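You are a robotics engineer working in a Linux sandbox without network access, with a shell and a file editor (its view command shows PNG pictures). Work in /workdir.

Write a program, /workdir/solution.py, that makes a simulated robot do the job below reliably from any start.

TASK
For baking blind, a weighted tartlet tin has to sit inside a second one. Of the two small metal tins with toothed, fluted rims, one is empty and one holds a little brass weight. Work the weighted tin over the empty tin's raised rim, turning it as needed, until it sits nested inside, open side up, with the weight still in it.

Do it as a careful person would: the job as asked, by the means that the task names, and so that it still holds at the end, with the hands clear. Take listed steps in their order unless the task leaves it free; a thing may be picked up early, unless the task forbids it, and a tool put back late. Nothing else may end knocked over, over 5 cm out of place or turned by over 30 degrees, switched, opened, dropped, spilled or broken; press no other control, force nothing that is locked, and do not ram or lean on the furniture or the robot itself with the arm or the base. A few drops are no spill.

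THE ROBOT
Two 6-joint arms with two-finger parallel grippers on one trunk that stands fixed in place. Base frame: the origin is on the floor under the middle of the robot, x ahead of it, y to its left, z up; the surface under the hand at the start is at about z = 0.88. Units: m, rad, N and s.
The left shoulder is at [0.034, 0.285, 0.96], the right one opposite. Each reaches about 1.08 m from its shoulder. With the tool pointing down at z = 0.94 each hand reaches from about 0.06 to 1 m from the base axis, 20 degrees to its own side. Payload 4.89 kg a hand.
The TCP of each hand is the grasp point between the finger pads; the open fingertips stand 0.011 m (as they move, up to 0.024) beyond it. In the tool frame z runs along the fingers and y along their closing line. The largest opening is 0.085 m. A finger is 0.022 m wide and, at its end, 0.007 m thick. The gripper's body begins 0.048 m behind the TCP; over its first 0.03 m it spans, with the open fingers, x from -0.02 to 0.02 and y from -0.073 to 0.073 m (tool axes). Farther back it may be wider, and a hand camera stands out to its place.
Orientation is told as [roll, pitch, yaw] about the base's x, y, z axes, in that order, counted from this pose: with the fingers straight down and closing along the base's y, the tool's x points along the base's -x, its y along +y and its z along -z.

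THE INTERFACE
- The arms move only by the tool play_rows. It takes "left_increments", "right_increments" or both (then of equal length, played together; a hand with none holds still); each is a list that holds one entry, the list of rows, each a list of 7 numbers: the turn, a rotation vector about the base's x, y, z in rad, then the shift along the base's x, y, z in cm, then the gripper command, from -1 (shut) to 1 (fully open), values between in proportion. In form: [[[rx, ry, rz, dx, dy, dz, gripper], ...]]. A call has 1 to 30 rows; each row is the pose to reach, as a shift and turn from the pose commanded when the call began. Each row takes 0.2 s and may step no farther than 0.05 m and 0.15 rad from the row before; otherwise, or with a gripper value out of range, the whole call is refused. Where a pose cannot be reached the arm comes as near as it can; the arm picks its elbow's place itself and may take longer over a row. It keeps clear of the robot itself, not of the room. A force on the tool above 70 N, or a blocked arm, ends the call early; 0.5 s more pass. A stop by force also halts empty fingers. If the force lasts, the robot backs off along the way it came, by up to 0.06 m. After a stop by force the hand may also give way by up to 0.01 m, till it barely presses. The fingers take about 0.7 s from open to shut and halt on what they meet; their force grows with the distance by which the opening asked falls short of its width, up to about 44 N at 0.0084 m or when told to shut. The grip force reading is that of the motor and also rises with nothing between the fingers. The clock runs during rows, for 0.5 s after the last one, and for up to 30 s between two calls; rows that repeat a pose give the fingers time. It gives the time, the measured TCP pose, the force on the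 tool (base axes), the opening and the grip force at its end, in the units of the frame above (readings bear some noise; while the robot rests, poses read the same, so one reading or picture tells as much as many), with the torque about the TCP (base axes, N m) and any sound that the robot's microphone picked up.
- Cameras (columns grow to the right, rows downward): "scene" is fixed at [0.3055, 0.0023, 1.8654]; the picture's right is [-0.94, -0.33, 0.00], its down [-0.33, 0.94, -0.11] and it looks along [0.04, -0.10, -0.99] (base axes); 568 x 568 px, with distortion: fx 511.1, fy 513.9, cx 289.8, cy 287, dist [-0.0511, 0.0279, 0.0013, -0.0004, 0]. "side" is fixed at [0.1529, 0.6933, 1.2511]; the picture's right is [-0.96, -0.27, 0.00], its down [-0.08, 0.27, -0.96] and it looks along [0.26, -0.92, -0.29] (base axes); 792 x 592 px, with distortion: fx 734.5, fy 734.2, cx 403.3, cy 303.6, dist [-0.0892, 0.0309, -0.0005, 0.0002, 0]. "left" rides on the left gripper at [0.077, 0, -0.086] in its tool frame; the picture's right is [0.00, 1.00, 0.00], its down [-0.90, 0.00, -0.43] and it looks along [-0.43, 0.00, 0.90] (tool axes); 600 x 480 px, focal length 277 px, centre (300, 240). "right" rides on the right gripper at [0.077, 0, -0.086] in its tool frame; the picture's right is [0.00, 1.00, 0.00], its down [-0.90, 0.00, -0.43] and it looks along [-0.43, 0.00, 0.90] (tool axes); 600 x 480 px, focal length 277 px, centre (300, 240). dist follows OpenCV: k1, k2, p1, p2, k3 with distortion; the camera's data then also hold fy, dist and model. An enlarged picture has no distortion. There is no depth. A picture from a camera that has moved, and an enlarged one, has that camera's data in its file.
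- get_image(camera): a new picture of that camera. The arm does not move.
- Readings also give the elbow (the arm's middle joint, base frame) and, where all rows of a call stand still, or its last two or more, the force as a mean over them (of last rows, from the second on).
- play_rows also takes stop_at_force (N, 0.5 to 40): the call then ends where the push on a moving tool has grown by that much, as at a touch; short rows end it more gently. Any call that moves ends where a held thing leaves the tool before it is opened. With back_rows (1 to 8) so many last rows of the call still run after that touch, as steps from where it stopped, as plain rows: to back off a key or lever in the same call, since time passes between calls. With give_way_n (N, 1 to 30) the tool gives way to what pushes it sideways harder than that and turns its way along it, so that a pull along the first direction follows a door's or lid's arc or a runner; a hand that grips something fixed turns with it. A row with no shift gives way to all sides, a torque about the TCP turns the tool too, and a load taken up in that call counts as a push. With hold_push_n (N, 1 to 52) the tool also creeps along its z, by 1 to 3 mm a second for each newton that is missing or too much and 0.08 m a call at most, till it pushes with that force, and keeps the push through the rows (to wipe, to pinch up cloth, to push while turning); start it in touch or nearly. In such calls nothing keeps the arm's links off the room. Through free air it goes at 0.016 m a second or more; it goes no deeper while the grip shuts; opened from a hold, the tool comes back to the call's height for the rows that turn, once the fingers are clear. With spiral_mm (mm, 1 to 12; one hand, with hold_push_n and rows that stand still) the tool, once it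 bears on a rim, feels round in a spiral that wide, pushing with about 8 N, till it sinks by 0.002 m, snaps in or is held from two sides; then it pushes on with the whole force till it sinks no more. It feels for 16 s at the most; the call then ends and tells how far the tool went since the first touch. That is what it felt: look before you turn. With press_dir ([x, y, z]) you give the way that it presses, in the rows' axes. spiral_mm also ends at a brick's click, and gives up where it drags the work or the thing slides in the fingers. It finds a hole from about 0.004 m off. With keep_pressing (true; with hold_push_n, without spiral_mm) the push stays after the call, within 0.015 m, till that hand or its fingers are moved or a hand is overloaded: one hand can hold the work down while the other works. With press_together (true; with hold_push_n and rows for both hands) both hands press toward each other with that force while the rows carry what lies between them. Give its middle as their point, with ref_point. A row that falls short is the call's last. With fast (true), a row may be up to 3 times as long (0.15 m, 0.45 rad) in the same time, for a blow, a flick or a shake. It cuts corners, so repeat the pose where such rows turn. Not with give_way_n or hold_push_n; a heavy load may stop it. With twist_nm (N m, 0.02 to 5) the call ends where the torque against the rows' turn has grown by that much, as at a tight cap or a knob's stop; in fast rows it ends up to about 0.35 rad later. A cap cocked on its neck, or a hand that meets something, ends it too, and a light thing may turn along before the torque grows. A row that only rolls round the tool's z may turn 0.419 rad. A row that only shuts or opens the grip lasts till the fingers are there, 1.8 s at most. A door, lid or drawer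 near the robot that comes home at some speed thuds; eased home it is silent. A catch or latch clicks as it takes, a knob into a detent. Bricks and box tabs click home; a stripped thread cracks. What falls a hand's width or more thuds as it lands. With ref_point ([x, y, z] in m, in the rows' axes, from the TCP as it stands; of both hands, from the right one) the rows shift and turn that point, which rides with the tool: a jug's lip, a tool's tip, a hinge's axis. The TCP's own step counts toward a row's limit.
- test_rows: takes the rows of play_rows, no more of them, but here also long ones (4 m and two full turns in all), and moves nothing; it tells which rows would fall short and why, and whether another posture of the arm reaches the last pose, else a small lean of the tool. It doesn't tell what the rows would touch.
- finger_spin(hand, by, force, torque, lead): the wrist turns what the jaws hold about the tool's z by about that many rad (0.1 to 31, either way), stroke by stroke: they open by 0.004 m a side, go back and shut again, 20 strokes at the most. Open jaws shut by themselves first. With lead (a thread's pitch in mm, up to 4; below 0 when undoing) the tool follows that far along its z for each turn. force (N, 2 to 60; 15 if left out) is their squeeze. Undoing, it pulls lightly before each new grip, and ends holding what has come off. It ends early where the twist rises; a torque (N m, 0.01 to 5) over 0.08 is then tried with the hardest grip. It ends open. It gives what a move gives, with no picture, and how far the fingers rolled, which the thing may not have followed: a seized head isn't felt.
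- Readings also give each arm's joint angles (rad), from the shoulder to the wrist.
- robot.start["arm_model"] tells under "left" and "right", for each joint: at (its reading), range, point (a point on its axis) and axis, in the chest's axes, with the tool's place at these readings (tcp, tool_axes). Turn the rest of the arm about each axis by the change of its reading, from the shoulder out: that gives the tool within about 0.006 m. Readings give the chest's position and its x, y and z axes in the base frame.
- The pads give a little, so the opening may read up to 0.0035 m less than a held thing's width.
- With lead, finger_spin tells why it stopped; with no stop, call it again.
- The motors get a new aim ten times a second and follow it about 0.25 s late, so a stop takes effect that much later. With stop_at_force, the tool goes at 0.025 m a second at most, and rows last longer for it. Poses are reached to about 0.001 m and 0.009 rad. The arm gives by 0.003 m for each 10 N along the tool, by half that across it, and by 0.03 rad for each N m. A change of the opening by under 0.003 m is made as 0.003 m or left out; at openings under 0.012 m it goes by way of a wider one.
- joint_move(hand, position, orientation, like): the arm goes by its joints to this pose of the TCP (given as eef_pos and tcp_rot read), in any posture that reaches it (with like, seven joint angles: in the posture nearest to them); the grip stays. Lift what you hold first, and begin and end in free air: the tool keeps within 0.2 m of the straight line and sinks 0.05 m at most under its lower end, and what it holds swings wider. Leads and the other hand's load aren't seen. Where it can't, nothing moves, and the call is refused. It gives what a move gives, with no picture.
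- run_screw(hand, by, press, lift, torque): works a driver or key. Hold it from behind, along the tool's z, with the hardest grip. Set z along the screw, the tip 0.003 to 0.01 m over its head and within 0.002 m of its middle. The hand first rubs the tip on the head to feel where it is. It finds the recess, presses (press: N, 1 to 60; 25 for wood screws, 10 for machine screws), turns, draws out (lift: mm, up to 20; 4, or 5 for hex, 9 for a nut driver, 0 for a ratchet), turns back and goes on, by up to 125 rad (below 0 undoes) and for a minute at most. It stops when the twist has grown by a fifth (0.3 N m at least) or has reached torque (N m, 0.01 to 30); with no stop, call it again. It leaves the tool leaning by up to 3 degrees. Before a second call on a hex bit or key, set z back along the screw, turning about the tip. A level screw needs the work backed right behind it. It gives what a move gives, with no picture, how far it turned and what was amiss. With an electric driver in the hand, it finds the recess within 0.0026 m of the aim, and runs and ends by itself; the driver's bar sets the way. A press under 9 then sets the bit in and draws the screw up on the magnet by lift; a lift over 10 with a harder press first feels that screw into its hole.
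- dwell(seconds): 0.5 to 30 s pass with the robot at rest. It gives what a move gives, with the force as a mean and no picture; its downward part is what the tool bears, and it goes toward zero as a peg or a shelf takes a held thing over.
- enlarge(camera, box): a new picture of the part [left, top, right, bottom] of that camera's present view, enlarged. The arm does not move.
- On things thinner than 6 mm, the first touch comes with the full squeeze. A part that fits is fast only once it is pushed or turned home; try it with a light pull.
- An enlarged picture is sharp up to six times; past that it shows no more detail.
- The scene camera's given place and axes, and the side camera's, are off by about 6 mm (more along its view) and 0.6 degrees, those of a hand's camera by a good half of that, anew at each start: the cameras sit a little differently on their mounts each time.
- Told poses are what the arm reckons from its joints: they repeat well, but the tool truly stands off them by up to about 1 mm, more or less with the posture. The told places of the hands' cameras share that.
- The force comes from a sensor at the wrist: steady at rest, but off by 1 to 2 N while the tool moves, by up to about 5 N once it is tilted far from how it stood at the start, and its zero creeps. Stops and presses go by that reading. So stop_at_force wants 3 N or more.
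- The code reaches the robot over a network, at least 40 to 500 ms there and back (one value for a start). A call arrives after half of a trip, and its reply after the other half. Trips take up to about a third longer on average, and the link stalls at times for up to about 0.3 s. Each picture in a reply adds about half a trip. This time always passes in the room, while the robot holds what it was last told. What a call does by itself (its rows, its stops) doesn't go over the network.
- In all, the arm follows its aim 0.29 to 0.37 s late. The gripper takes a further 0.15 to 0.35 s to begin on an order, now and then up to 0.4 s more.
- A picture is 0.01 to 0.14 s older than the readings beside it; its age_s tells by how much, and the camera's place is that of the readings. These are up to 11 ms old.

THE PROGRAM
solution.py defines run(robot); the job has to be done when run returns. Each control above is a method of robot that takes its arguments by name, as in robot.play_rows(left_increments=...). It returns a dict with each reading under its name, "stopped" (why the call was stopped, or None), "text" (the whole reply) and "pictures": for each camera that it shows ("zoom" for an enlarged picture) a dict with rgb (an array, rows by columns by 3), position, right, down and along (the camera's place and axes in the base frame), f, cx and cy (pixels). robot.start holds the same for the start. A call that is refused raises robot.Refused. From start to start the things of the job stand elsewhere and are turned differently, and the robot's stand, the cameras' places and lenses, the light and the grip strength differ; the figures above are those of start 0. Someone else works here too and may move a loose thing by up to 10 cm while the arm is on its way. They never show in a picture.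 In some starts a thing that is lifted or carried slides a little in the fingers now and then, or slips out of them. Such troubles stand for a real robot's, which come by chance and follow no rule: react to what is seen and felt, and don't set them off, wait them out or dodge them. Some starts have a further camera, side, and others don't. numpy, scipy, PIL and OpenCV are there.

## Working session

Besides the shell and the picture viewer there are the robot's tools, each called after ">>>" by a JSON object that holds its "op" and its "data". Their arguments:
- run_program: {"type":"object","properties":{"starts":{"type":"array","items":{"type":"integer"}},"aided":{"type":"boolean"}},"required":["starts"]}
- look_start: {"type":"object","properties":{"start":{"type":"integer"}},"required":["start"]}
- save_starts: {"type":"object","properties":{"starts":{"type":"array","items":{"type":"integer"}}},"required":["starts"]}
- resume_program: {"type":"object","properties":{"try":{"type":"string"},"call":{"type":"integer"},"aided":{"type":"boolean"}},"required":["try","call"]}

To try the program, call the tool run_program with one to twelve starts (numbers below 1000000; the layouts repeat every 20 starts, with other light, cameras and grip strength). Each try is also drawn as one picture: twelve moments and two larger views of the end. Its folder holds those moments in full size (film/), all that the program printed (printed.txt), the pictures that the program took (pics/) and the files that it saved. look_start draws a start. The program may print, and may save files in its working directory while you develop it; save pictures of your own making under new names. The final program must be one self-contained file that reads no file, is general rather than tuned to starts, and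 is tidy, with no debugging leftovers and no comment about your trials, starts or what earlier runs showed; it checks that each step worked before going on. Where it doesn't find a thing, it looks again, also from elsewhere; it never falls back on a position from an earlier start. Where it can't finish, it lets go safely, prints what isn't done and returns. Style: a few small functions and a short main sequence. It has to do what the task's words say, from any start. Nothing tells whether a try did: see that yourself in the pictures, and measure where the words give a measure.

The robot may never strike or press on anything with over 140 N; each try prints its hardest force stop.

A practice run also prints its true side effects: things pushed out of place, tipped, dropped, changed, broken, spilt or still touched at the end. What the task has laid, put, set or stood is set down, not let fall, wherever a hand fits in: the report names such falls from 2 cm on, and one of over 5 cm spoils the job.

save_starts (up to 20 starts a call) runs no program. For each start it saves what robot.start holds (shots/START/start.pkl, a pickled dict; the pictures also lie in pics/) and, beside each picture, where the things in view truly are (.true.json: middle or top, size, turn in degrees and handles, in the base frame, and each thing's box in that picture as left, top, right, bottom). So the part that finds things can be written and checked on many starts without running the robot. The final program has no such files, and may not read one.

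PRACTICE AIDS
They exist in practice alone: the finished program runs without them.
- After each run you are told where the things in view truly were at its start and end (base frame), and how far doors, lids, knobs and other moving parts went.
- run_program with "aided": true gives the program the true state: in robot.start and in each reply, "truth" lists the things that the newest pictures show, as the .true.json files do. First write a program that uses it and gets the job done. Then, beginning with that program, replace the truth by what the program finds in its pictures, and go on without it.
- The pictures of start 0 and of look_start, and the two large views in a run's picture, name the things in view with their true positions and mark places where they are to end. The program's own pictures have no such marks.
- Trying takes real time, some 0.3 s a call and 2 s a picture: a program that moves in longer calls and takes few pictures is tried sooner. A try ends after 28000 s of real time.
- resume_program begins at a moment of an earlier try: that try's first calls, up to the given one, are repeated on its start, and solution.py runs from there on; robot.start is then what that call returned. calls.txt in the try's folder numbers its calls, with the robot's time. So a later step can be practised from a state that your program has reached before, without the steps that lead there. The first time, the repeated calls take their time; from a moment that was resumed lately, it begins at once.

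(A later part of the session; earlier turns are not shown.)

```bash
cd /workdir && cat main.py
```

```text
"""Nest the tartlet tin that holds the brass weight in the empty one."""

from dataclasses import dataclass, replace
from itertools import islice

import cv2
import numpy as np
from numpy.lib.stride_tricks import sliding_window_view
from scipy.ndimage import map_coordinates
from scipy.optimize import minimize
from scipy.spatial.transform import Rotation

UP = np.array([0.0, 0.0, 1.0])
TABLE = 0.88               # rough height of the worktop

TIN_HEIGHT = 0.016
RIM_RADIUS = 0.0323        # of the rim's inner edge; the teeth stand out from this by TOOTH
RIM_WIDTH = 0.0006
TOOTH = 0.0013
PITCH = np.radians(30)     # from tooth to tooth
NEST_RISE = 0.011          # a nested tin's rim lies this far over the outer tin's

WEIGHT_PARTS = ((0.007, -0.0055, 0.0055), (0.0036, 0.0095, 0.012))     # body and knob: radius and ends
STANDING_DEPTH = 0.0063    # of the middle of the weight's body under its tin's rim
LYING_DEPTH = 0.0045

WIDEST = 0.085             # openings of the jaws
OPEN = 0.076
GAUGE = 0.063              # between the tin's narrow and its wide way
SQUEEZE = 0.051
ASTRIDE = 0.020            # round the weight
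PINCH = 0.013

TIP_REACH = 0.0199         # fingertips beyond the TCP while they hold a tin
TIP_PINCHING = 0.0243      # and while they hold the weight
TIP_CORNER = 0.0106        # half the width of a fingertip
GRIP_DEPTH = 0.007         # fingertips under the rim: they must stay over the outer tin
LEANS = np.radians([0, 15, 20, 25, 30])
ASKEW = np.radians(10)     # a tin that is tilted more than this is set down and taken anew

SKIM = 0.005               # heights of the hold over a standing tin's rim
CROSS = 0.022
NEAR = 0.035
HIGH = 0.07

BRISK = 0.035              # lengths of a row of motion
GENTLE = 0.012

ATTEMPTS = 8


class Trouble(Exception):
    """A step did not work."""


# ---------------------------------------------------------------- seeing

@dataclass
class Tin:
    centre: np.ndarray     # middle of the rim
    phase: float           # direction of one tooth
    tilt: np.ndarray       # rotation vector from level
    weighted: bool = False

    @property
    def slant(self):
        return np.linalg.norm(self.tilt)

    def axes(self, yaw):
        return Rotation.from_rotvec(self.tilt) * level(yaw)

    def teeth_near(self, heading):
        """The directions of the two teeth next to a heading, the nearer first."""
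        off = (self.phase - heading) % PITCH
        return [heading + turn for turn in sorted((off, off - PITCH), key=abs)]

    def outline(self, grow=0.0):
        return self.centre + self.axes(self.phase).apply(rim((np.arange(192) + 0.5) / 16, grow))


def rim(teeth, grow=0.0):
    """Points of a level rim about the origin, so many teeth on from the x axis."""
    radius = RIM_RADIUS + grow + TOOTH * (np.abs(4 * (teeth % 1) - 2) - 1)
    return np.column_stack([radius * np.cos(teeth * PITCH), radius * np.sin(teeth * PITCH), 0 * teeth])


def level(yaw):
    return Rotation.from_rotvec(yaw * UP)


def apart(a, b):
    return np.linalg.norm((a - b)[:2])


def bearing(a, b):
    return np.arctan2(b[1] - a[1], b[0] - a[0])


def line_near(line, heading):
    """Of the two directions of a line, the one nearer to a heading."""
    return heading + (line - heading + np.pi / 2) % np.pi - np.pi / 2


def on_table(spot):
    """About where the middle of a rim lies when its tin stands at a spot."""
    return np.r_[spot[:2], TABLE + TIN_HEIGHT]


def best_of(scored):
    return max(scored, key=lambda pair: pair[0])[1]


def project(pic, points):
    rel = points - pic["position"]
    depth = np.maximum(rel @ pic["along"], 1e-3)
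    x, y = rel @ pic["right"] / depth, rel @ pic["down"] / depth
    k1, k2, p1, p2, k3 = pic.get("dist", np.zeros(5))
    r2 = np.minimum(x * x + y * y, 1.0)
    gain = 1 + r2 * (k1 + r2 * (k2 + r2 * k3))
    u = x * gain + 2 * p1 * x * y + p2 * (r2 + 2 * x * x)
    v = y * gain + 2 * p2 * x * y + p1 * (r2 + 2 * y * y)
    return np.stack([pic["cx"] + pic["f"] * u, pic["cy"] + pic.get("fy", pic["f"]) * v], -1)


def slope(layer):
    along_y, along_x = np.gradient(cv2.GaussianBlur(layer, (0, 0), 0.9))
    return along_x + 1j * along_y


class TopView:
    """A picture redrawn on the level plane through centre: columns along x, rows along y.

    Its edges are complex numbers of length 0 to 1 at twice their direction, so that either contrast counts.
    """

    def __init__(self, pic, centre, half, cell, cover=None):
        self.eye, self.centre, self.cell, self.n = pic["position"], centre, cell, int(half / cell)
        x, y = np.meshgrid(*[np.arange(-self.n, self.n + 1) * cell] * 2)
        self.points = centre + np.dstack([x, y, 0 * x])
        pixels = project(pic, self.points).astype(np.float32)
        self.seen = ((pixels > 1) & (pixels < np.array(pic["rgb"].shape[1::-1]) - 2)).all(-1)
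        if cover:
            self.seen &= ~self.inside(cover.outline(0.0015))
        rgb = cv2.GaussianBlur(pic["rgb"].astype(np.float32), (0, 0), 0.6)
        logs = np.log(10 + cv2.remap(rgb, pixels, None, cv2.INTER_LINEAR, borderMode=cv2.BORDER_REPLICATE))
        self.warmth = logs[..., 0] - logs[..., 2]      # low on tin, high on wood and brass
        self.warming = slope(1.5 * self.warmth)
        squares = np.array([slope(logs.mean(-1)), self.warming]) ** 2
        self.edges = -self.seen.astype(float) * squares.sum(0) / (abs(squares).sum(0) + 0.025 ** 2)

    def hits(self, points):
        """Where the lines of sight to points meet the plane."""
        rays = points - self.eye
        return self.eye + rays * (self.centre[2] - self.eye[2]) / rays[..., 2:]

    def cells(self, points):
        return (self.hits(points) - self.centre)[..., :2] / self.cell + self.n

    def inside(self, outline):
        blank = np.zeros(self.seen.shape, np.uint8)
        return cv2.fillPoly(blank, np.int32([self.cells(outline).round()]), 1) > 0

    def sample(self, layer, points):
        return map_coordinates(layer, self.cells(points).T[::-1], order=1)

    def agreement(self, outline):
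        """For each point of an outline, how well an edge runs along it (up to 1)."""
        direction = np.angle(np.gradient(self.cells(outline) @ [1, 1j]))
        return np.real(self.sample(self.edges, outline) * np.exp(-2j * direction))


def grey_rings(pic, count=5):
    """The places that look most like a grey ring of a tin's size on warmer ground."""
    view = TopView(pic, on_table([0.6, 0]), 0.7, 0.002)
    x, y = np.meshgrid(*[np.arange(-21, 22) * view.cell] * 2)
    radius, sector = np.hypot(x, y), np.arctan2(y, x) // (np.pi / 4) % 8
    contrast = []
    for k in range(8):
        wall, ground = [(sector == k) & (abs(radius - r) < 0.004) for r in (0.026, 0.038)]
        contrast.append(cv2.filter2D(view.warmth, -1, ground / ground.sum() - wall / wall.sum()))
    score = np.sort(np.minimum(contrast, 0.6), 0)[1:6].mean(0) * view.seen
    peaks = (score == cv2.dilate(score, np.ones((25, 25)))) & (score > 0.05)
    return view.points[peaks][np.argsort(-score[peaks])[:count]]


def stroke_maps(view, count, shrink):
    """For each of count directions, a smaller map of where an edge runs that way for half a tooth.

    An edge that is warmer on its inner side belongs to a shadow and does not count.
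    """
    maps = []
    for way in np.exp(2j * np.pi * np.arange(count) / count):
        end = np.round([10 * way.real, 10 * way.imag]).astype(int)
        stroke = cv2.line(np.zeros((21, 21)), (10 - end).tolist(), (10 + end).tolist(), 1)
        shadow = np.clip(np.imag(view.warming / way) / 0.02, 0, 1)
        along = cv2.filter2D(np.real(view.edges / way ** 2) * (1 - shadow), -1, stroke / stroke.sum())
        maps.append(cv2.blur(cv2.dilate(np.maximum(along, 0), np.ones((3, 3))), (3, 3))[::shrink, ::shrink])
    return np.float32(maps)


def match_rims(view, tilts, shrink=4, span=22):
    """Slide the toothed outline over a view at many heights, turns and tilts; give the best few matches."""
    height = view.eye[2] - view.centre[2]
    steps = round(0.7 / height)
    phases, nearers = np.arange(6) * PITCH / 6, np.arange(-steps, steps + 1) * 0.025
    poses = np.array([(*tilt, phase, nearer) for tilt in tilts for phase in phases for nearer in nearers])
    axes = Rotation.from_rotvec(poses[:, :3]) * level(poses[:, 3:4])
    corners = rim(np.arange(25) / 2) @ axes.inv().as_matrix() + poses[:, 4:, None] * (view.eye - view.centre)
    corners = view.cells(view.centre + corners) / shrink
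    directions = np.round(np.angle(np.diff(corners, axis=1) @ [1, 1j]) * 24 / np.pi).astype(int) % 48
    middles = np.round((corners[:, 1:] + corners[:, :-1]) / 2).astype(int).clip(0, 2 * view.n // shrink)
    strokes = np.pad(stroke_maps(view, 48, shrink), [(0, 0), (span, span), (span, span)])
    windows = sliding_window_view(strokes, (2 * span + 1,) * 2, axis=(1, 2))
    peaks = [cv2.minMaxLoc(windows[d, m[:, 1], m[:, 0]].sum(0)) for d, m in zip(directions, middles)]
    scores, shifts = np.array([peak[1] for peak in peaks]), np.array([peak[3] for peak in peaks]) - span
    middles += shifts[:, None]
    for _ in range(4):
        best = scores.argmax()
        scores[abs(middles - middles[best]).max((1, 2)) <= 2] = -1
        spot = view.centre + np.r_[shifts[best], 0] * shrink * view.cell
        yield Tin(spot + poses[best, 4] * (view.eye - spot), poses[best, 3], poses[best, :3])


def tilts_to_try(view):
    """Tilts in steps that the outline can tell apart: the flatter the view, the finer."""
    slant = apart(view.eye, view.centre) / (view.eye[2] - view.centre[2])
    step = 0.07 / max(slant, 1.1)
    return [(a * step, b * step, 0) for a in range(-9, 10) for b in range(-9, 10) if np.hypot(a, b) <= 9]


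def refine_rim(view, tin, freedoms, edges):
    """Fit the first so many of x, y, turn, distance and the two tilts; give the score and the tin."""
    def varied(q):
        q = np.pad(q, (0, 6 - len(q)))
        centre = tin.centre + 0.0005 * np.r_[q[:2], 0] + 0.012 * q[3] * (view.eye - tin.centre)
        return Tin(centre, tin.phase + 0.03 * q[2], tin.tilt + 0.03 * np.r_[q[4:], 0])

    def misfit(q):
        return -np.mean([view.agreement(varied(q).outline(grow)) for grow in edges])

    options = {"initial_simplex": np.eye(freedoms + 1, freedoms), "xatol": 0.02, "fatol": 1e-4}
    best = minimize(misfit, np.zeros(freedoms), method="Nelder-Mead", options=options)
    return -best.fun, varied(best.x)


def polish_rim(pic, tin, cover):
    """Fit both edges of the rim at a fine scale, which tells its size and so its distance."""
    view = TopView(pic, tin.centre, 0.05, 0.00015, cover)
    starts = [replace(tin, centre=tin.centre + nearer * (view.eye - tin.centre)) for nearer in (-0.012, 0, 0.012)]
    return best_of(refine_rim(view, start, 4 if cover else 6, (0, RIM_WIDTH)) for start in starts)


def fit_tin(pic, spot, cover):
    """The tin at a spot of a close picture, or None. It may stand partly under another tin, cover."""
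    view = TopView(pic, spot, 0.062, 0.0003, cover)
    matches = match_rims(view, [(0, 0, 0)] if cover else tilts_to_try(view))
    tin = best_of(refine_rim(view, match, 4 if cover else 6, [0]) for match in matches)
    shown = view.sample(view.seen.astype(float), tin.outline()) > 0.5
    bowl = view.warmth[view.inside(tin.outline(-0.002)) & view.seen]
    if shown.mean() < (0.2 if cover else 0.7) or not bowl.size:
        return None
    match = view.agreement(tin.outline())[shown].mean()
    outside, inside = (view.sample(view.warmth, tin.outline(grow))[shown] for grow in (0.0015, -0.001))
    greyer = min(np.median(outside - inside), 0.25)
    DBG(f"fit sh{shown.mean():.2f} s{match:.2f} g{greyer:.2f} b{np.mean(bowl > np.median(bowl) + 0.45):.3f} cov{bool(cover):d}", tin, pic, spot, cover)
    if greyer < 0.015 or match + greyer < 0.84:
        return None
    tin = polish_rim(pic, tin, cover)
    DBG("fine", tin)
    if cover:
        tin.centre = view.hits(tin.centre)
        DBG("slid", tin)
    tin.weighted = not cover and np.mean(bowl > np.median(bowl) + 0.45) > 0.015
    return tin


def weight_lines(sight):
    """The edges that a weight standing about the origin shows from a direction."""
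    turns = bearing(UP, sight) + np.linspace(-np.pi / 2, np.pi / 2, 12)[:, None]
    for radius, low, high in WEIGHT_PARTS:
        far, near = np.outer((low, high) if sight[2] > 0 else (high, low), UP)
        arc, side = level(turns).apply([radius, 0, 0]), np.linspace(far, near, int(1000 * (high - low)))
        yield from (far + arc, near + arc, near - arc, side + arc[0], side + arc[-1])


def fit_weight(pic, tin, span=45):
    """The middle of the weight's body in a tin, and the direction in which its knob points."""
    view = TopView(pic, tin.centre - LYING_DEPTH * UP, 0.06, 0.0003)
    windows = sliding_window_view(view.edges, (2 * span + 1,) * 2)

    def match(depth, axes):
        centre, score = tin.centre - depth * UP, 0
        for line in weight_lines(axes.inv().apply(view.eye - centre)):
            cells = view.cells(centre + axes.apply(line))
            x, y = cells.round().astype(int).T - span
            score += np.tensordot(np.exp(-2j * np.angle(np.gradient(cells @ [1, 1j]))), windows[y, x], 1).real
        _, peak, _, shift = cv2.minMaxLoc(score)
        return peak, (centre + np.r_[np.subtract(shift, span), 0] * view.cell, axes.apply(UP))

    lying = [match(LYING_DEPTH, Rotation.from_euler("yz", [90, yaw], degrees=True)) for yaw in range(0, 360, 5)]
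    DBG(f"weight {match(STANDING_DEPTH, level(0.0))[0]:.0f}/{max(l[0] for l in lying):.0f} az{np.degrees(bearing(UP, best_of(lying)[1])):.0f} {(1000 * (best_of(lying)[0] - tin.centre))[:2].round(1)}", None, pic, tin.centre)
    return best_of([match(STANDING_DEPTH, level(0.0)), *lying])


class Camera:
    def __init__(self, robot, name):
        self.robot, self.name = robot, name

    def shift(self):
        """How far the camera truly stands from its told place."""
        return np.zeros(3)

    def picture(self, box=None):
        if box is None:
            pic = self.robot.get_image(camera=self.name)["pictures"][self.name]
        else:
            pic = self.robot.enlarge(camera=self.name, box=box)["pictures"]["zoom"]
        return {**pic, "position": pic["position"] + self.shift()}

    def examine(self, pic, spot, cover):
        """The tin that an enlarged picture shows at a spot, or None."""
        pixels = project(pic, Tin(spot, 0, np.zeros(3)).outline(0.024))
        box = np.clip([pixels.min(0), pixels.max(0)], 0, pic["rgb"].shape[1::-1]).astype(int)
        if min(box[1] - box[0]) < 16:
            return None
        return fit_tin(self.picture(box.ravel().tolist()), spot, cover)

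    def find(self, weighted, spot=None, cover=None):
        """The weighted or the empty tin, or None. Looks at the spot first, then everywhere in view."""
        pic = self.picture()

        def spots():
            if spot is not None:
                yield spot
            yield from grey_rings(pic)
< truncated lines 337-344 >
    """An arm with its camera. Poses are those of the hold: the middle of a rim in the jaws."""

    def __init__(self, robot, name):
        super().__init__(robot, name)
        self.reading = robot.start
        self.base = np.add(robot.start["chest position"], robot.start["arm_model"][name]["point"][0])
        self.opening = OPEN
        self.mount_error = np.zeros(3)
        self.plan(0.0, 0.0)

    @property
    def tcp(self):
        return np.array(self.reading[f"{self.name}_eef_pos"])

    @property
    def tool(self):
        return Rotation.from_euler("xyz", self.reading[f"{self.name}_tcp_rot"])

    @property
    def axes(self):
        return self.tool * self.tool_in_hold.inv()

    @property
    def yaw(self):
        return self.axes.as_euler("xyz")[2]

    @property
    def centre(self):
        return self.tcp - self.axes.apply(self.tcp_in_hold)

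    @property
    def holding(self):
        halted = self.reading[f"{self.name}_finger_gap"] > self.opening + 0.0015
        return halted and self.reading[f"{self.name}_grip_force"] > 4

    @property
    def calibrated(self):
        return self.mount_error.any()

    def shift(self):
        return self.tool.apply(self.mount_error)

    def plan(self, heading, lean):
        """Plan the hold with the fingers leaning toward a heading, which lengthens the reach."""
        self.heading, self.lean = heading, lean
        self.tool_in_hold = Rotation.from_euler("y", -lean)
        corner = TIP_CORNER * np.sin(lean)
        self.tcp_in_hold = np.array([-corner / 2, 0, TIP_REACH * np.cos(lean) + corner - GRIP_DEPTH])

    def adopt(self, tin):
        """Take the hold to be where the held tin is seen."""
        axes = tin.axes(tin.teeth_near(self.yaw)[0])
        self.tool_in_hold = axes.inv() * self.tool
        self.tcp_in_hold = axes.inv().apply(self.tcp - tin.centre)

    def way_to(self, centre, axes):
        turn = axes * self.tool_in_hold * self.tool.inv()
        return np.r_[turn.as_rotvec(), centre + axes.apply(self.tcp_in_hold) - self.tcp]

    def rows(self, ways):
        jaws = 2 * self.opening / WIDEST - 1
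        return {f"{self.name}_increments": [[np.r_[way[:3], 100 * way[3:], jaws].tolist() for way in ways]]}

    def reaches(self, poses):
        reply = self.robot.test_rows(**self.rows([self.way_to(*pose) for pose in poses]))
        return "fall short" not in reply["text"]

    def play(self, ways, **options):
        self.reading = self.robot.play_rows(**self.rows(ways), **options)
        return self.reading["stopped"]

    def glide(self, centre, axes=None, step=BRISK, **options):
        """Go as near to a pose as the arm can; tell why the move was stopped, if it was."""
        way = self.way_to(centre, self.axes if axes is None else axes)
        count = min(29, 1 + int(max(np.linalg.norm(way[:3]) / 0.12, np.linalg.norm(way[3:]) / step)))
        return self.play(np.outer(np.r_[1:count + 1, count] / count, way), **options)

    def move(self, centre, axes=None, step=BRISK, within=0.004):
        axes = self.axes if axes is None else axes
        for _ in range(3):
            stopped = self.glide(centre, axes, step)
            miss = np.linalg.norm(self.centre - centre)
            if stopped or miss < within:
                break
        if stopped or miss > 0.004:
            raise Trouble(stopped or f"the {self.name} hand fell short")

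    def lower(self, centre, step=0.0015):
        """Go gently down to a place; tell whether something was touched on the way."""
        return bool(self.glide(centre, step=step, stop_at_force=3))

    def jaws(self, opening):
        """Set the opening; tell whether the jaws then hold something."""
        self.opening = opening
        self.play([np.zeros(6)])
        return self.holding

    def park(self):
        """Go up and out to this arm's side, clear of the other arm and of the scene camera's view."""
        spot = np.array([0.45, self.base[1], TABLE + 0.28])
        if self.centre[2] < TABLE + 0.15:
            self.glide(self.centre + NEAR * UP, step=GENTLE)
            self.glide(np.r_[(0.85 * self.centre + 0.15 * spot)[:2], TABLE + 0.2])
        self.plan(0.0, 0.0)
        self.move(spot, level(0.0))


# ---------------------------------------------------------------- the job

def find_both(camera):
    weighted = camera.find(True)
    return weighted, weighted and camera.find(False, on_table(weighted.centre), cover=weighted)


def survey(scene, hands):
    """Both tins, as the scene camera shows them or else the hands' cameras from over the worktop."""
    for hand in sorted(hands, key=lambda hand: hand.centre[2]):
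        hand.park()
    weighted, empty = find_both(scene)
    spots = [np.array([x, y, 0]) for x in (0.4, 0.65, 0.9) for y in (0.12, -0.12)]
    for spot in [weighted.centre] + spots if weighted else spots:
        if empty:
            break
        hand = min(hands, key=lambda hand: apart(hand.base, spot))
        hand.glide(on_table(0.8 * spot + 0.2 * hand.base) + 0.22 * UP)
        weighted, empty = find_both(hand)
        hand.park()
    if not empty:
        raise Trouble("no camera shows both the tin with the weight in it and the empty one")
    return weighted, empty


def viewpoints(hand, spot):
    """Poses that turn and tip the hand about a spot."""
    for roll, turn in ((0, PITCH), (0.35, 0), (0, -PITCH), (-0.35, 0)):
        axes = Rotation.from_euler("xyz", [roll, -abs(roll) * min(hand.lean, 0.25), hand.heading + turn])
        yield spot + axes.apply(HIGH * UP), axes


def choose_hand(hands, weighted, empty):
    """A hand that reaches both tins, planned to lean as little as it can."""
    spots = on_table(weighted.centre), on_table(empty.centre)
    far = {hand: max(spots, key=lambda spot: apart(spot, hand.base)) for hand in hands}
    for lean in LEANS:
        for hand in sorted(hands, key=lambda hand: (not hand.calibrated, apart(far[hand], hand.base))):
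            hand.plan(bearing(hand.base, far[hand]) if lean else 0.0, lean)
            poses = [(spot + height * UP, level(hand.heading + turn))
                     for spot in spots for turn in (-PITCH, PITCH) for height in (HIGH + 0.01, -0.01)]
            if hand.reaches(poses):
                DBG(f"hand {hand.name} lean {np.degrees(lean):.0f} heading {np.degrees(hand.heading):.0f} short 0")
                return hand
    raise Trouble("neither hand reaches both tins")


def stances(hand, weighted, empty):
    """Plan one hold after another that the arm reaches, the best first; give the tooth that each one faces.

    The fingers should stand on the level line of a tilted rim, and not between two close tins.
    """
    best, normal, leans = hand.heading, weighted.axes(0).apply(UP), LEANS[LEANS >= hand.lean]
    if apart(weighted.centre, empty.centre) < WIDEST:
        line = bearing(UP, normal) if weighted.slant > ASKEW else bearing(weighted.centre, empty.centre)
        best = line_near(line, hand.heading)
    for yaw in sorted(weighted.teeth_near(best)[0] + PITCH * np.arange(-3, 4), key=lambda yaw: abs(yaw - best)):
        if abs(level(-yaw).apply(normal)[1]) > 0.27:
            continue
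        for lean in leans:
            hand.plan(hand.heading, lean)
            if hand.reaches([(weighted.centre + height * UP, level(yaw)) for height in (NEAR + 0.005, 0)]):
                DBG(f"stance lean {np.degrees(lean):.0f} yaw {np.degrees(yaw):.0f} best {np.degrees(best):.0f}")
                yield yaw
                break


def see_weighted(hand, spot):
    tin = hand.find(True, spot)
    if tin is None:
        raise Trouble("the hand's camera does not show the tin with the weight in it")
    return tin


def see_empty(hand, spot, weighted):
    tin = hand.find(False, spot, cover=weighted)
    if tin is None:
        raise Trouble("the hand's camera does not show the empty tin")
    return tin


def see_held(hand):
    """The tin in the jaws; the hold follows it where it has slid."""
    tin = see_weighted(hand, hand.centre) if hand.holding else None
    if tin is None or np.linalg.norm(tin.centre - hand.centre) > 0.015:
        raise Trouble("the weighted tin has left the jaws")
    if tin.slant > ASKEW:
        raise Trouble("the weighted tin hangs askew in the jaws")
    hand.adopt(tin)
    return tin


def calibrate(hand, tin):
    """Learn how the camera sits on the hand, by turning and tipping the hand over the standing tin."""
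    equations, sights = [], []
    for pose in viewpoints(hand, tin.centre):
        hand.glide(*pose)
        tin = see_weighted(hand, tin.centre)
        equations.append(np.hstack([np.eye(3), -hand.tool.as_matrix()]))
        sights.append(tin.centre)
    solution, misfit = np.linalg.lstsq(np.vstack(equations), np.hstack(sights), rcond=None)[:2]
    tin.centre = solution[:3]
    DBG(f"calib {(1000 * solution[3:]).round(1)} misfit {1000 * np.sqrt(misfit.sum()):.1f}", tin)
    if misfit.sum() > 0.003 ** 2:
        raise Trouble("the looks at the weighted tin do not agree")
    hand.mount_error = solution[3:]
    return tin


def approach(hand, tin, yaw):
    """Bring the open jaws just over the weighted tin, square to the tooth at yaw, following it if it is moved."""
    for _ in range(4):
        goal, axes = tin.centre + NEAR * UP, level(tin.teeth_near(yaw)[0])
        if np.linalg.norm(goal - hand.centre) < 0.003 and (axes * hand.axes.inv()).magnitude() < 0.04:
            return tin
        hand.move(goal, axes)
        tin = see_weighted(hand, tin.centre)
    raise Trouble("the weighted tin does not stay in one place")


def look_closely(hand, weighted, empty):
    """Both tins as the hand's camera shows them from just above, unless one hides the other."""
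    hidden = apart(weighted.centre, empty.centre) < RIM_RADIUS
    hand.move(on_table(weighted.centre) + HIGH * UP, level(hand.heading))
    weighted = see_weighted(hand, on_table(weighted.centre) + 0.005 * UP)
    if not hand.calibrated:
        weighted = calibrate(hand, weighted)
    if hidden:
        return weighted, replace(empty, centre=on_table(weighted.centre))
    hand.move(empty.centre + HIGH * UP, level(hand.heading))
    empty = see_empty(hand, empty.centre, weighted)
    hand.move(weighted.centre + HIGH * UP)
    return weighted, empty


def grip(hand, tin, empty):
    """Take the weighted tin across its narrow way, which the jaws find at every second tooth."""
    for yaw in islice(stances(hand, tin, empty), 2):
        tin = approach(hand, tin, yaw)
        if apart(tin.centre, empty.centre) < RIM_RADIUS and tin.centre[2] - empty.centre[2] < GRIP_DEPTH:
            raise Trouble("the rims of the two tins cannot be told apart")
        hand.move(tin.centre + 0.009 * UP, step=GENTLE)
        if hand.lower(tin.centre - 0.002 * UP):
            raise Trouble("the fingers met something beside the weighted tin")
        if not hand.jaws(GAUGE):
            hand.move(tin.centre)
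            if hand.jaws(SQUEEZE):
                return tin
        hand.jaws(OPEN)
        hand.move(tin.centre + NEAR * UP, step=GENTLE)
    raise Trouble("the jaws found no firm hold on the rim")


def carry(hand, empty, home):
    """Skim the held tin over the worktop to the empty one, and lift it just over the rim."""
    hand.move(hand.centre + SKIM * UP, step=0.003)
    if apart(hand.centre, empty.centre) > WIDEST:
        beside = empty.centre + level(bearing(empty.centre, hand.centre)).apply([WIDEST, 0, 0])
        hand.move(np.r_[beside[:2], hand.centre[2]], level(empty.teeth_near(hand.heading)[0]), GENTLE)
    hand.move(np.r_[hand.centre[:2], home[2] + CROSS], step=0.006)
    see_held(hand)


def align(hand, empty, home):
    """Move the held tin until it is seen right over the empty one, tooth over tooth."""
    yaw = hand.heading
    for _ in range(4):
        yaw, spot = empty.teeth_near(yaw)[0], np.r_[empty.centre[:2], home[2]]
        hand.move(spot + CROSS * UP, level(yaw), GENTLE)
        empty = see_empty(hand, spot, see_held(hand))
        if apart(hand.centre, empty.centre) < 0.005:
            return empty
    raise Trouble("the empty tin does not stay in one place")


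def seat(hand, empty):
    """Lower the held tin into the empty one, tooth over tooth, work it home under a light push and let go."""
    goal = empty.centre + NEST_RISE * UP
    hand.move(goal + 0.008 * UP, level(empty.teeth_near(hand.yaw)[0]), step=0.003, within=0.0007)
    if not hand.lower(goal - 0.005 * UP, 0.001) or not hand.holding:
        raise Trouble("the weighted tin did not come to rest in the empty one")
    DBG(f"touch {(1000 * (hand.centre - goal)).round(1)}")
    beats, fade = np.arange(1, 17), np.r_[np.linspace(1, 0, 14), 0, 0]
    rub = np.column_stack([0 * beats, 0 * beats, 0.04 * np.sin(0.7 * beats),
                           0.0012 * np.sin(beats), 0.0012 * np.cos(beats), 0 * beats])
    hand.play(rub * fade[:, None], hold_push_n=5, press_dir=[0, 0, -1])
    DBG(f"rubbed {(1000 * (hand.centre - goal)).round(1)}")
    if hand.centre[2] > goal[2] + 0.005:
        raise Trouble("the weighted tin stays on the empty one's rim")
    hand.jaws(OPEN)


def check_nested(hand, empty):
    goal = empty.centre + NEST_RISE * UP
    hand.move(hand.centre + NEAR * UP, step=GENTLE)
    tin = see_weighted(hand, goal)
    DBG(f"final {(1000 * (tin.centre - empty.centre)).round(1)} tilt {np.degrees(tin.slant):.1f} turn {np.degrees(tin.teeth_near(empty.phase)[0] - empty.phase):.1f}")
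    if np.linalg.norm(tin.centre - goal) > 0.004 or tin.slant > ASKEW / 2:
        raise Trouble("the weighted tin does not sit squarely in the empty one")


def withdraw(hand, homes):
    """Put a tin that is still held back where it stood, open the jaws and take the hand away."""
    hand.plan(hand.heading, hand.lean)
    if hand.holding and homes:
        over = homes[0] + NEAR * UP
        stopped = hand.glide(np.r_[hand.centre[:2], over[2]], step=GENTLE)
        if not (stopped or hand.glide(over, level(hand.heading), GENTLE)):
            hand.lower(hand.centre - (NEAR + 0.008) * UP)
    hand.jaws(OPEN)
    hand.park()


def attempt(scene, hands, homes):
    weighted, empty = survey(scene, hands)
    hand = choose_hand(hands, weighted, empty)
    try:
        weighted, empty = look_closely(hand, weighted, empty)
        homes.append(grip(hand, weighted, empty).centre)
        carry(hand, empty, homes[0])
        empty = align(hand, empty, homes[0])
        seat(hand, empty)
        check_nested(hand, empty)
    finally:
        withdraw(hand, homes)


def run(robot):
    scene, hands, homes = Camera(robot, "scene"), [Hand(robot, "left"), Hand(robot, "right")], []
    for _ in range(ATTEMPTS):
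        try:
            attempt(scene, hands, homes)
            print("Done: the weighted tin sits nested in the empty one.")
            return
        except (Trouble, robot.Refused) as trouble:
            print(f"Trouble: {trouble}")
    print("Not done: the weighted tin is not nested in the empty one.")
```

```bash
cd /workdir && cat build.sh && ls && diff main.py main_v5.py
```

```text
#!/bin/bash
# dev: with logger; final: without
if [ "$1" = final ]; then grep -v '^ *DBG(' main.py > solution.py; else cat main.py devtail.py $2 > solution.py; fi
python3 -m py_compile solution.py
__pycache__
aided1.py
build.sh
devtail.py
drop.py
e1.py
e2.py
e3.py
e4.py
e5.py
ed.py
exp_grip.py
exp_seat.py
exp_tips.py
info.py
keep.py
lg.sh
lib0.py
main.py
main_v1.py
main_v2.py
main_v3.py
main_v4.py
main_v5.py
mont.py
pics
prof.py
runs
shots
show.py
sm.py
solution.py
st.py
st2.py
start0
t_all.py
t_cal.py
t_coarse.py
t_fit.py
t_fit2.py
t_size.py
trouble.py
v
viewlog.py
vis.py
wt.py
wt2.py
wt3.py
23,26d22
< WEIGHT_PARTS = ((0.007, -0.0055, 0.0055), (0.0036, 0.0095, 0.012))     # body and knob: radius and ends
< STANDING_DEPTH = 0.0063    # of the middle of the weight's body under its tin's rim
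< LYING_DEPTH = 0.0045
< 
31,32d26
< ASTRIDE = 0.020            # round the weight
< PINCH = 0.013
35d28
< TIP_PINCHING = 0.0243      # and while they hold the weight
99,103d91
< def line_near(line, heading):
<     """Of the two directions of a line, the one nearer to a heading."""
<     return heading + (line - heading + np.pi / 2) % np.pi - np.pi / 2
< 
< 
277,304d264
< def weight_lines(sight):
<     """The edges that a weight standing about the origin shows from a direction."""
<     turns = bearing(UP, sight) + np.linspace(-np.pi / 2, np.pi / 2, 12)[:, None]
<     for radius, low, high in WEIGHT_PARTS:
<         far, near = np.outer((low, high) if sight[2] > 0 else (high, low), UP)
<         arc, side = level(turns).apply([radius, 0, 0]), np.linspace(far, near, int(1000 * (high - low)))
<         yield from (far + arc, near + arc, near - arc, side + arc[0], side + arc[-1])
< 
< 
< def fit_weight(pic, tin, span=45):
<     """The middle of the weight's body in a tin, and the direction in which its knob points."""
<     view = TopView(pic, tin.centre - LYING_DEPTH * UP, 0.06, 0.0003)
<     windows = sliding_window_view(view.edges, (2 * span + 1,) * 2)
< 
<     def match(depth, axes):
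<         centre, score = tin.centre - depth * UP, 0
<         for line in weight_lines(axes.inv().apply(view.eye - centre)):
<             cells = view.cells(centre + axes.apply(line))
<             x, y = cells.round().astype(int).T - span
<             score += np.tensordot(np.exp(-2j * np.angle(np.gradient(cells @ [1, 1j]))), windows[y, x], 1).real
<         _, peak, _, shift = cv2.minMaxLoc(score)
<         return peak, (centre + np.r_[np.subtract(shift, span), 0] * view.cell, axes.apply(UP))
< 
<     lying = [match(LYING_DEPTH, Rotation.from_euler("yz", [90, yaw], degrees=True)) for yaw in range(0, 360, 5)]
<     DBG(f"weight {match(STANDING_DEPTH, level(0.0))[0]:.0f}/{max(l[0] for l in lying):.0f} az{np.degrees(bearing(UP, best_of(lying)[1])):.0f} {(1000 * (best_of(lying)[0] - tin.centre))[:2].round(1)}", None, pic, tin.centre)
<     return best_of([match(STANDING_DEPTH, level(0.0)), *lying])
< 
< 
506c466
<         best = line_near(line, hand.heading)
---
>         best += (line - best + np.pi / 2) % np.pi - np.pi / 2
```

```bash
cd /workdir && sed -n 335,346p main.py && cat devtail.py && cat drop.py && cat ed.py && cat lg.sh
```

```text
            yield from grey_rings(pic)

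        tins = (self.examine(pic, each, cover) for each in spots())
        return next((tin for tin in tins if tin and tin.weighted == weighted), None)


# ---------------------------------------------------------------- moving

class Hand(Camera):
    """An arm with its camera. Poses are those of the hold: the middle of a rim in the jaws."""

    def __init__(self, robot, name):


import pickle
_run = run
_LOG, _FITS, _TRUE = [], [], {}
def DBG(s, tin=None, pic=None, spot=None, cover=None):
    if tin is not None:
        s += f" {(1000*tin.centre).round(1)} ph{np.degrees(tin.phase) % 30:.1f} t{np.degrees(tin.tilt[:2]).round(1)}"
        T = _TRUE.get('tins')
        if T:
            mid = tin.centre - tin.axes(0).apply(0.0068 * UP)
            t = min(T, key=lambda t: np.linalg.norm(mid - t['centre']))
            e = 1000 * (mid - t['centre'])
            if np.linalg.norm(e) < 45: s += f" ERR {e.round(1)} tt{t['tilt']}"
    if pic is not None and _TRUE.get('keep'):
        _FITS.append(dict(pic={**pic, 'rgb': cv2.imencode('.png', pic['rgb'])[1]}, spot=spot, cover=cover and (cover.centre, cover.phase, cover.tilt), truth=_TRUE.get('tins'), line=s, n=_TRUE['n']))
    _LOG.append('   ' + s)
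class _Proxy:
    def __init__(s, r): s.r = r; s.start = r.start; s.Refused = r.Refused; s.n = 0; s.last = None
    def __getattr__(s, k):
        f = getattr(s.r, k)
        def g(**kw):
            o = f(**kw); s.n += 1; _TRUE['n'] = s.n
            line = f"{s.n} {k} {kw.get('camera','')}"
            if k == 'play_rows':
                h = 'left' if 'left_increments' in kw else 'right'
                line = f"{s.n} {h[0]} t{o['time_s']} {o[h+'_eef_pos']} r{np.degrees(o[h+'_tcp_rot']).round(0)} Fz{o[h+'_force'][2]} g{o[h+'_finger_gap']}/{o[h+'_grip_force']} {' '.join(a[:4] for a in kw if 'incr' not in a)} {(o['stopped'] or '')[11:60]}"
                ex = [l for l in o['text'].split('\n') if not l.startswith(('left', 'right', 'chest', 'time', 'stopped'))]
                if ex: line += f' EXTRA {ex}'
            if 'truth' in o:
                T = o['truth']; T = T['things'] if isinstance(T, dict) else T
                tins = [t for t in T if 'tartlet' in t['name']]
                if tins: _TRUE['tins'] = tins
                t = ' '.join(f"({t['centre'][0]*1000:.0f},{t['centre'][1]*1000:.0f},{t['centre'][2]*1000:.0f} y{t['yaw']:.0f} t{t['tilt']})" for t in T if 'tartlet' in t['name'] or 'twenty' in t['name'])
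                if t != s.last and t.count('(') == 3: line += '\n      TRUE ' + t; s.last = t
            _LOG.append(line)
            return o
        return g
def run(robot):
    global print
    import builtins
    def print(s): _LOG.append('PRINT ' + s); (None if _TRUE.get('quiet') else builtins.print(s[:100]))
    try: _run(_Proxy(robot))
    finally:
        open('log.txt', 'w').write('\n'.join(_LOG) + '\n')
        if _FITS: pickle.dump(_FITS, open('fits.pkl', 'wb'))
_TRUE['keep'] = _TRUE['quiet'] = True
ATTEMPTS = 12
import os
_seat = seat
_RNG = np.random.default_rng(int.from_bytes(os.urandom(4), 'little'))
_OFFS = list(_RNG.permutation([7, 11, 16, 22, 45]))
def seat(hand, empty):
    if not _OFFS: return _seat(hand, empty)
    if _TRUE.get('dropped'):
        _TRUE['dropped'] = False
        _seat(hand, empty); check_nested(hand, empty)
        raise Trouble("RECOVERED")
    d = _OFFS.pop(0) / 1000
    hand.move(hand.centre + level(bearing(empty.centre, _TRUE['home'])).apply([d, 0, 0]), step=0.015)
    hand.jaws(OPEN)
    hand.move(hand.centre + 0.02 * UP)
    _TRUE['dropped'] = True
    raise Trouble(f"DROP {d}")
_align = align
def align(hand, empty, home):
    _TRUE['home'] = home
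    return _align(hand, empty, home)
s=open('/workdir/main.py').read()
def rep(a,b):
    global s
    assert s.count(a)==1,(s.count(a),a)
    s=s.replace(a,b)
def block(a,b,new):
    global s
    i=s.index(a); s=s[:i]+new+s[s.index(b,i+1):]
def save(): open('/workdir/main.py','w').write(s)
#!/bin/bash
# compact log: drops picture calls and fits of non-tins
grep -v -E 'get_image|enlarge|test_rows' runs/$1/log.txt | awk '!(/^   (fit|fine|slid)/ && !/ERR/)' | sed -E 's/ +/ /g; s/\[ /[/g; s/ \]/]/g; s/\.( |\])/\1/g' | cut -c1-150
```

```bash
cd /workdir && ls runs | tail -14 && cat show.py && cat wt3.py && ls runs/020_*261* && cat runs/020_*261*/printed.txt | head -20
```

```text
019_start3
019_start41
020_start261
020_start277
020_start281
020_start297
020_start301
020_start32
020_start33
020_start34
020_start35
020_start36
020_start38
020_start39
import sys, pickle, cv2, numpy as np
def DBG(*a): pass
exec(open('main.py').read())
def load(run):
    F = pickle.load(open(f'runs/{run}/fits.pkl','rb'))
    for f in F: f['run'] = run
    return F
def pic_of(f): return {**f['pic'], 'rgb': cv2.imdecode(f['pic']['rgb'], 1)}
def draw(f, tins, size=520):
    pic = pic_of(f); im = pic['rgb'][..., ::-1].copy()
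    k = size / max(im.shape[:2]); im = cv2.resize(im, None, fx=k, fy=k, interpolation=cv2.INTER_AREA)
    for t in tins:
        if t is None: continue
        for p in (project(pic, t.outline())[::4] + 0.5) * k - 0.5: cv2.circle(im, tuple(np.int32(p.round())), 0, (0, 0, 255), -1)
    out = np.zeros((size, size, 3), np.uint8); out[:im.shape[0], :im.shape[1]] = im[:size, :size]
    cv2.putText(out, f"{f['run']} {f['n']}", (3, size - 5), 0, 0.45, (0, 255, 0), 1)
    return out
def grid(ims, n):
    ims = ims + [0 * ims[0]] * (-len(ims) % n)
    cv2.imwrite('v/m.png', np.vstack([np.hstack(ims[i:i + n]) for i in range(0, len(ims), n)]))
if __name__ == '__main__':
    ims = []
    for a in sys.argv[1:]:
        run, ns = a.split(':'); F = load(run)
        for n in ns.split(','):
            f = [f for f in F if f['n'] == int(n)][0] if int(n) > 0 else F[int(n)]
            ims.append(draw(f, [fit_tin(pic_of(f), f['spot'], f['cover'] and Tin(*f['cover']))]))
    grid(ims, 3)
import show,re,glob,os
from show import *
from multiprocessing import Pool
L=[]
show.DBG=lambda s,*a: L.append(s)
def job(f):
    c=np.array(re.search(r'\[(.*?)\]',f['line']).group(1).split(),float)/1000
    L.clear(); fit_weight(pic_of(f),Tin(c,0,np.zeros(3)))
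    e=f['pic']['position']-c
    return f['run'],f['n'],round(np.degrees(np.arctan2(e[2],np.hypot(*e[:2])))),L[0]
def good(f): return f['pic']['position'][2]<1.2 and re.search(r' s0\.[7-9].* b0\.(0[3-9]|[12]).* cov0',f['line'])
if __name__=='__main__':
    J=[f for r in glob.glob('runs/018*')+glob.glob('runs/020*') for f in load(os.path.basename(r)) if good(f) and f['n']<100]
    R=Pool(3).map(job,J)
    A=np.array([(r[2],*map(float,re.search(r'(\d+)/(\d+)',r[3]).groups())) for r in R])
    for lo in range(20,80,10):
        S=A[(A[:,0]>=lo)&(A[:,0]<lo+10)]
        if len(S): print(lo,len(S),'up min/med',S[:,1].min(),np.median(S[:,1]),'margin min/med',(S[:,1]-S[:,2]).min(),np.median(S[:,1]-S[:,2]))
    J=[f for run,lo,hi in (('020_start261',110,999),('019_start3',180,999),('019_start177',265,490)) for f in load(run) if good(f) and lo<f['n']<hi and re.search(r'tt[012]$|\]$',f['line'])]
    for r in Pool(3).map(job,J): print(r[0][9:],*r[1:3],r[3][7:],end=' | ')
calls.txt
film
film.png
fits.pkl
log.txt
pics
printed.txt
solution.py
```

```bash
cd /workdir && grep -v -E 'get_image|enlarge|test_rows|^   (fit|fine|slid)' runs/020_start261/log.txt | sed -E 's/ +/ /g' | cut -c1-170 | head -70
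```

```text
1 r t2.8 [0.4499, -0.4201, 1.1727] r[ 0. -0. 0.] Fz0.1 g0.0763/0.0 
2 l t5.4 [0.4494, 0.4196, 1.1734] r[-0. 0. 0.] Fz0.6 g0.0763/0.0 
 hand right lean 25 heading 23 short 0
16 r t25.4 [0.8893, 0.035, 0.9816] r[ -0. -25. 23.] Fz-0.2 g0.0763/0.1 
19 r t32.0 [0.8769, 0.0307, 0.9875] r[ 0. -25. 53.] Fz0.2 g0.0763/0.0 
22 r t38.5 [0.8806, 0.0016, 0.9818] r[ 23. -28. 14.] Fz-0.4 g0.0763/0.1 
25 r t44.5 [0.875, 0.0332, 0.9874] r[ 0. -25. -6.] Fz0.1 g0.0763/0.1 
28 r t50.7 [0.8584, 0.0549, 0.9815] r[-23. -28. 33.] Fz0.1 g0.0763/0.1 
 calib [ 4.6 -0.1 -7.8] misfit 0.4 [884.7 35.2 896.7] ph14.7 t[-0.1 -0.3]
31 r t56.8 [0.9516, -0.0336, 0.9816] r[ 0. -25. 23.] Fz0.3 g0.0763/0.0 
34 r t61.4 [0.8828, 0.0345, 0.9822] r[ -0. -25. 23.] Fz-0.1 g0.0763/0.0 
 stance lean 25 yaw 15 best 23
36 r t63.6 [0.8829, 0.0348, 0.9474] r[ 0. -25. 14.] Fz0.5 g0.0763/0.1 
39 r t69.4 [0.8824, 0.0341, 0.9204] r[ 0. -25. 14.] Fz0.6 g0.0763/0.1 
40 r t72.4 [0.8827, 0.0348, 0.9097] r[ 0. -25. 14.] Fz0.1 g0.0763/0.0 stop 
41 r t74.3 [0.8826, 0.0347, 0.9099] r[ 0. -25. 14.] Fz0.1 g0.0661/17.8 
42 r t76.2 [0.8826, 0.0347, 0.9099] r[ 0. -25. 14.] Fz-0.3 g0.0766/0.1 
43 r t78.3 [0.8826, 0.0348, 0.9461] r[ 0. -25. 14.] Fz-0.3 g0.0766/0.0 
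 stance lean 25 yaw 45 best 23
45 r t81.2 [0.8828, 0.0339, 0.9465] r[ -0. -25. 45.] Fz-0.3 g0.0766/0.0 
48 r t87.0 [0.8832, 0.0335, 0.9207] r[ -0. -25. 45.] Fz0.5 g0.0766/0.1 
49 r t90.0 [0.8833, 0.0336, 0.91] r[ -0. -25. 45.] Fz-0.1 g0.0766/0.0 stop 
50 r t91.8 [0.8833, 0.0336, 0.9101] r[ -0. -25. 45.] Fz-0.3 g0.0637/0.1 
51 r t93.3 [0.8824, 0.034, 0.9112] r[ -0. -25. 45.] Fz-0.3 g0.0637/0.1 
52 r t95.0 [0.8824, 0.0339, 0.9113] r[ -0. -25. 45.] Fz0.0 g0.057/19.0 
53 r t96.7 [0.8821, 0.0338, 0.9167] r[ -0. -25. 45.] Fz-0.9 g0.057/19.5 
54 r t98.7 [0.8882, 0.0276, 0.9166] r[ -0. -25. 31.] Fz-0.7 g0.057/19.5 
55 r t100.6 [0.8879, 0.0273, 0.9342] r[ -0. -25. 31.] Fz-0.9 g0.057/19.1 
58 r t107.8 [0.931, -0.0184, 0.9328] r[ 0. -25. 30.] Fz-0.4 g0.0511/0.0 row 7 (right hand): the held thing left the tool;
59 r t109.7 [0.9311, -0.0187, 0.9328] r[ 0. -25. 30.] Fz-0.5 g0.0759/0.0 
60 r t111.6 [0.9312, -0.019, 0.9677] r[ 0. -25. 30.] Fz0.0 g0.0759/0.0 
61 r t113.9 [0.8587, -0.0792, 1.0957] r[ 0. -25. 30.] Fz0.0 g0.0759/0.1 
62 r t118.4 [0.4495, -0.4193, 1.1732] r[-0. -0. 0.] Fz-0.7 g0.0759/0.2 
PRINT Trouble: stopped in row 7 (right hand): the held thing left the tool; the commanded pose is now the measured one
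63 l t120.0 [0.4498, 0.4198, 1.1731] r[0. 0. 0.] Fz-0.3 g0.0763/0.0 
64 r t121.5 [0.4504, -0.4204, 1.1726] r[0. 0. 0.] Fz-0.1 g0.0759/0.0 
 hand right lean 20 heading 26 short 0
78 r t141.9 [0.9262, 0.0048, 0.9815] r[ -0. -20. 26.] Fz0.4 g0.0759/0.0 
81 r t147.1 [0.9266, -0.0944, 0.9814] r[ 0. -20. 26.] Fz-0.1 g0.0759/0.1 
84 r t151.3 [0.9197, 0.0044, 0.9818] r[ 0. -20. 26.] Fz0.1 g0.0759/0.1 
 stance lean 20 yaw 30 best 26
86 r t153.3 [0.9193, 0.0042, 0.9472] r[ 0. -20. 30.] Fz0.6 g0.0759/0.0 
89 r t159.1 [0.9192, 0.0042, 0.9206] r[ 0. -20. 30.] Fz0.9 g0.0759/0.1 
90 r t162.0 [0.919, 0.0031, 0.9105] r[ 0. -20. 30.] Fz-0.2 g0.0759/0.1 stop 
91 r t163.8 [0.9191, 0.0031, 0.9107] r[ 0. -20. 30.] Fz0.0 g0.0633/0.0 
92 r t165.3 [0.9196, 0.0046, 0.9108] r[ 0. -20. 30.] Fz-0.2 g0.0633/0.1 
93 r t167.0 [0.9196, 0.0045, 0.911] r[ 0. -20. 30.] Fz-0.2 g0.057/19.3 
94 r t168.7 [0.9197, 0.0047, 0.9161] r[ 0. -20. 30.] Fz-0.2 g0.057/19.1 
95 r t170.4 [0.9194, -0.0099, 0.9162] r[ -0. -20. 31.] Fz-0.3 g0.057/19.3 
96 r t172.6 [0.9197, -0.0098, 0.9337] r[ -0. -20. 31.] Fz-0.3 g0.0511/0.5 row 4 (right hand): the held thing left the tool;
97 r t174.3 [0.9197, -0.0099, 0.9335] r[ -0. -20. 31.] Fz-0.1 g0.0759/0.1 
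98 r t176.2 [0.9198, -0.0097, 0.9685] r[ -0. -20. 31.] Fz-0.3 g0.0763/0.1 
99 r t178.6 [0.8486, -0.0718, 1.0957] r[ -0. -20. 31.] Fz0.3 g0.0763/0.0 
100 r t183.1 [0.4499, -0.4194, 1.1719] r[0. 0. 0.] Fz0.3 g0.0759/0.0 
PRINT Trouble: stopped in row 4 (right hand): the held thing left the tool; the commanded pose is now the measured one
101 l t184.6 [0.4507, 0.4203, 1.1728] r[0. 0. 0.] Fz0.1 g0.0763/0.1 
102 r t186.2 [0.4505, -0.4202, 1.1733] r[-0. 0. 0.] Fz0.3 g0.0759/0.1 
 hand right lean 25 heading 25 short 0
117 r t206.4 [0.9327, -0.0038, 0.9815] r[ 0. -25. 25.] Fz0.2 g0.0759/0.2 
120 r t212.7 [0.9272, -0.0952, 0.9816] r[ -0. -25. 26.] Fz0.2 g0.0759/0.1 
123 r t217.3 [0.9259, -0.0045, 0.9822] r[ -0. -25. 26.] Fz0.0 g0.0759/0.1 
 stance lean 25 yaw 32 best 25
125 r t219.3 [0.9271, -0.005, 0.9472] r[ -0. -25. 32.] Fz0.8 g0.0759/0.0 
128 r t225.2 [0.9264, -0.005, 0.9219] r[ -0. -25. 32.] Fz0.3 g0.0759/0.0 
129 r t228.2 [0.9262, -0.0039, 0.9095] r[ -0. -25. 32.] Fz0.2 g0.0759/0.1 stop 
130 r t229.9 [0.9262, -0.0039, 0.9095] r[ -0. -25. 32.] Fz0.1 g0.0633/0.0 
131 r t231.4 [0.9269, -0.0057, 0.9125] r[ -0. -25. 32.] Fz-0.1 g0.0633/0.2 
132 r t233.2 [0.9269, -0.0056, 0.9127] r[ -0. -25. 32.] Fz0.1 g0.057/19.6 
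133 r t234.9 [0.927, -0.0053, 0.9169] r[ -0. -25. 32.] Fz-0.1 g0.057/19.5 
134 r t236.4 [0.9264, -0.0103, 0.9176] r[ 0. -25. 30.] Fz-1.0 g0.057/19.3 
```

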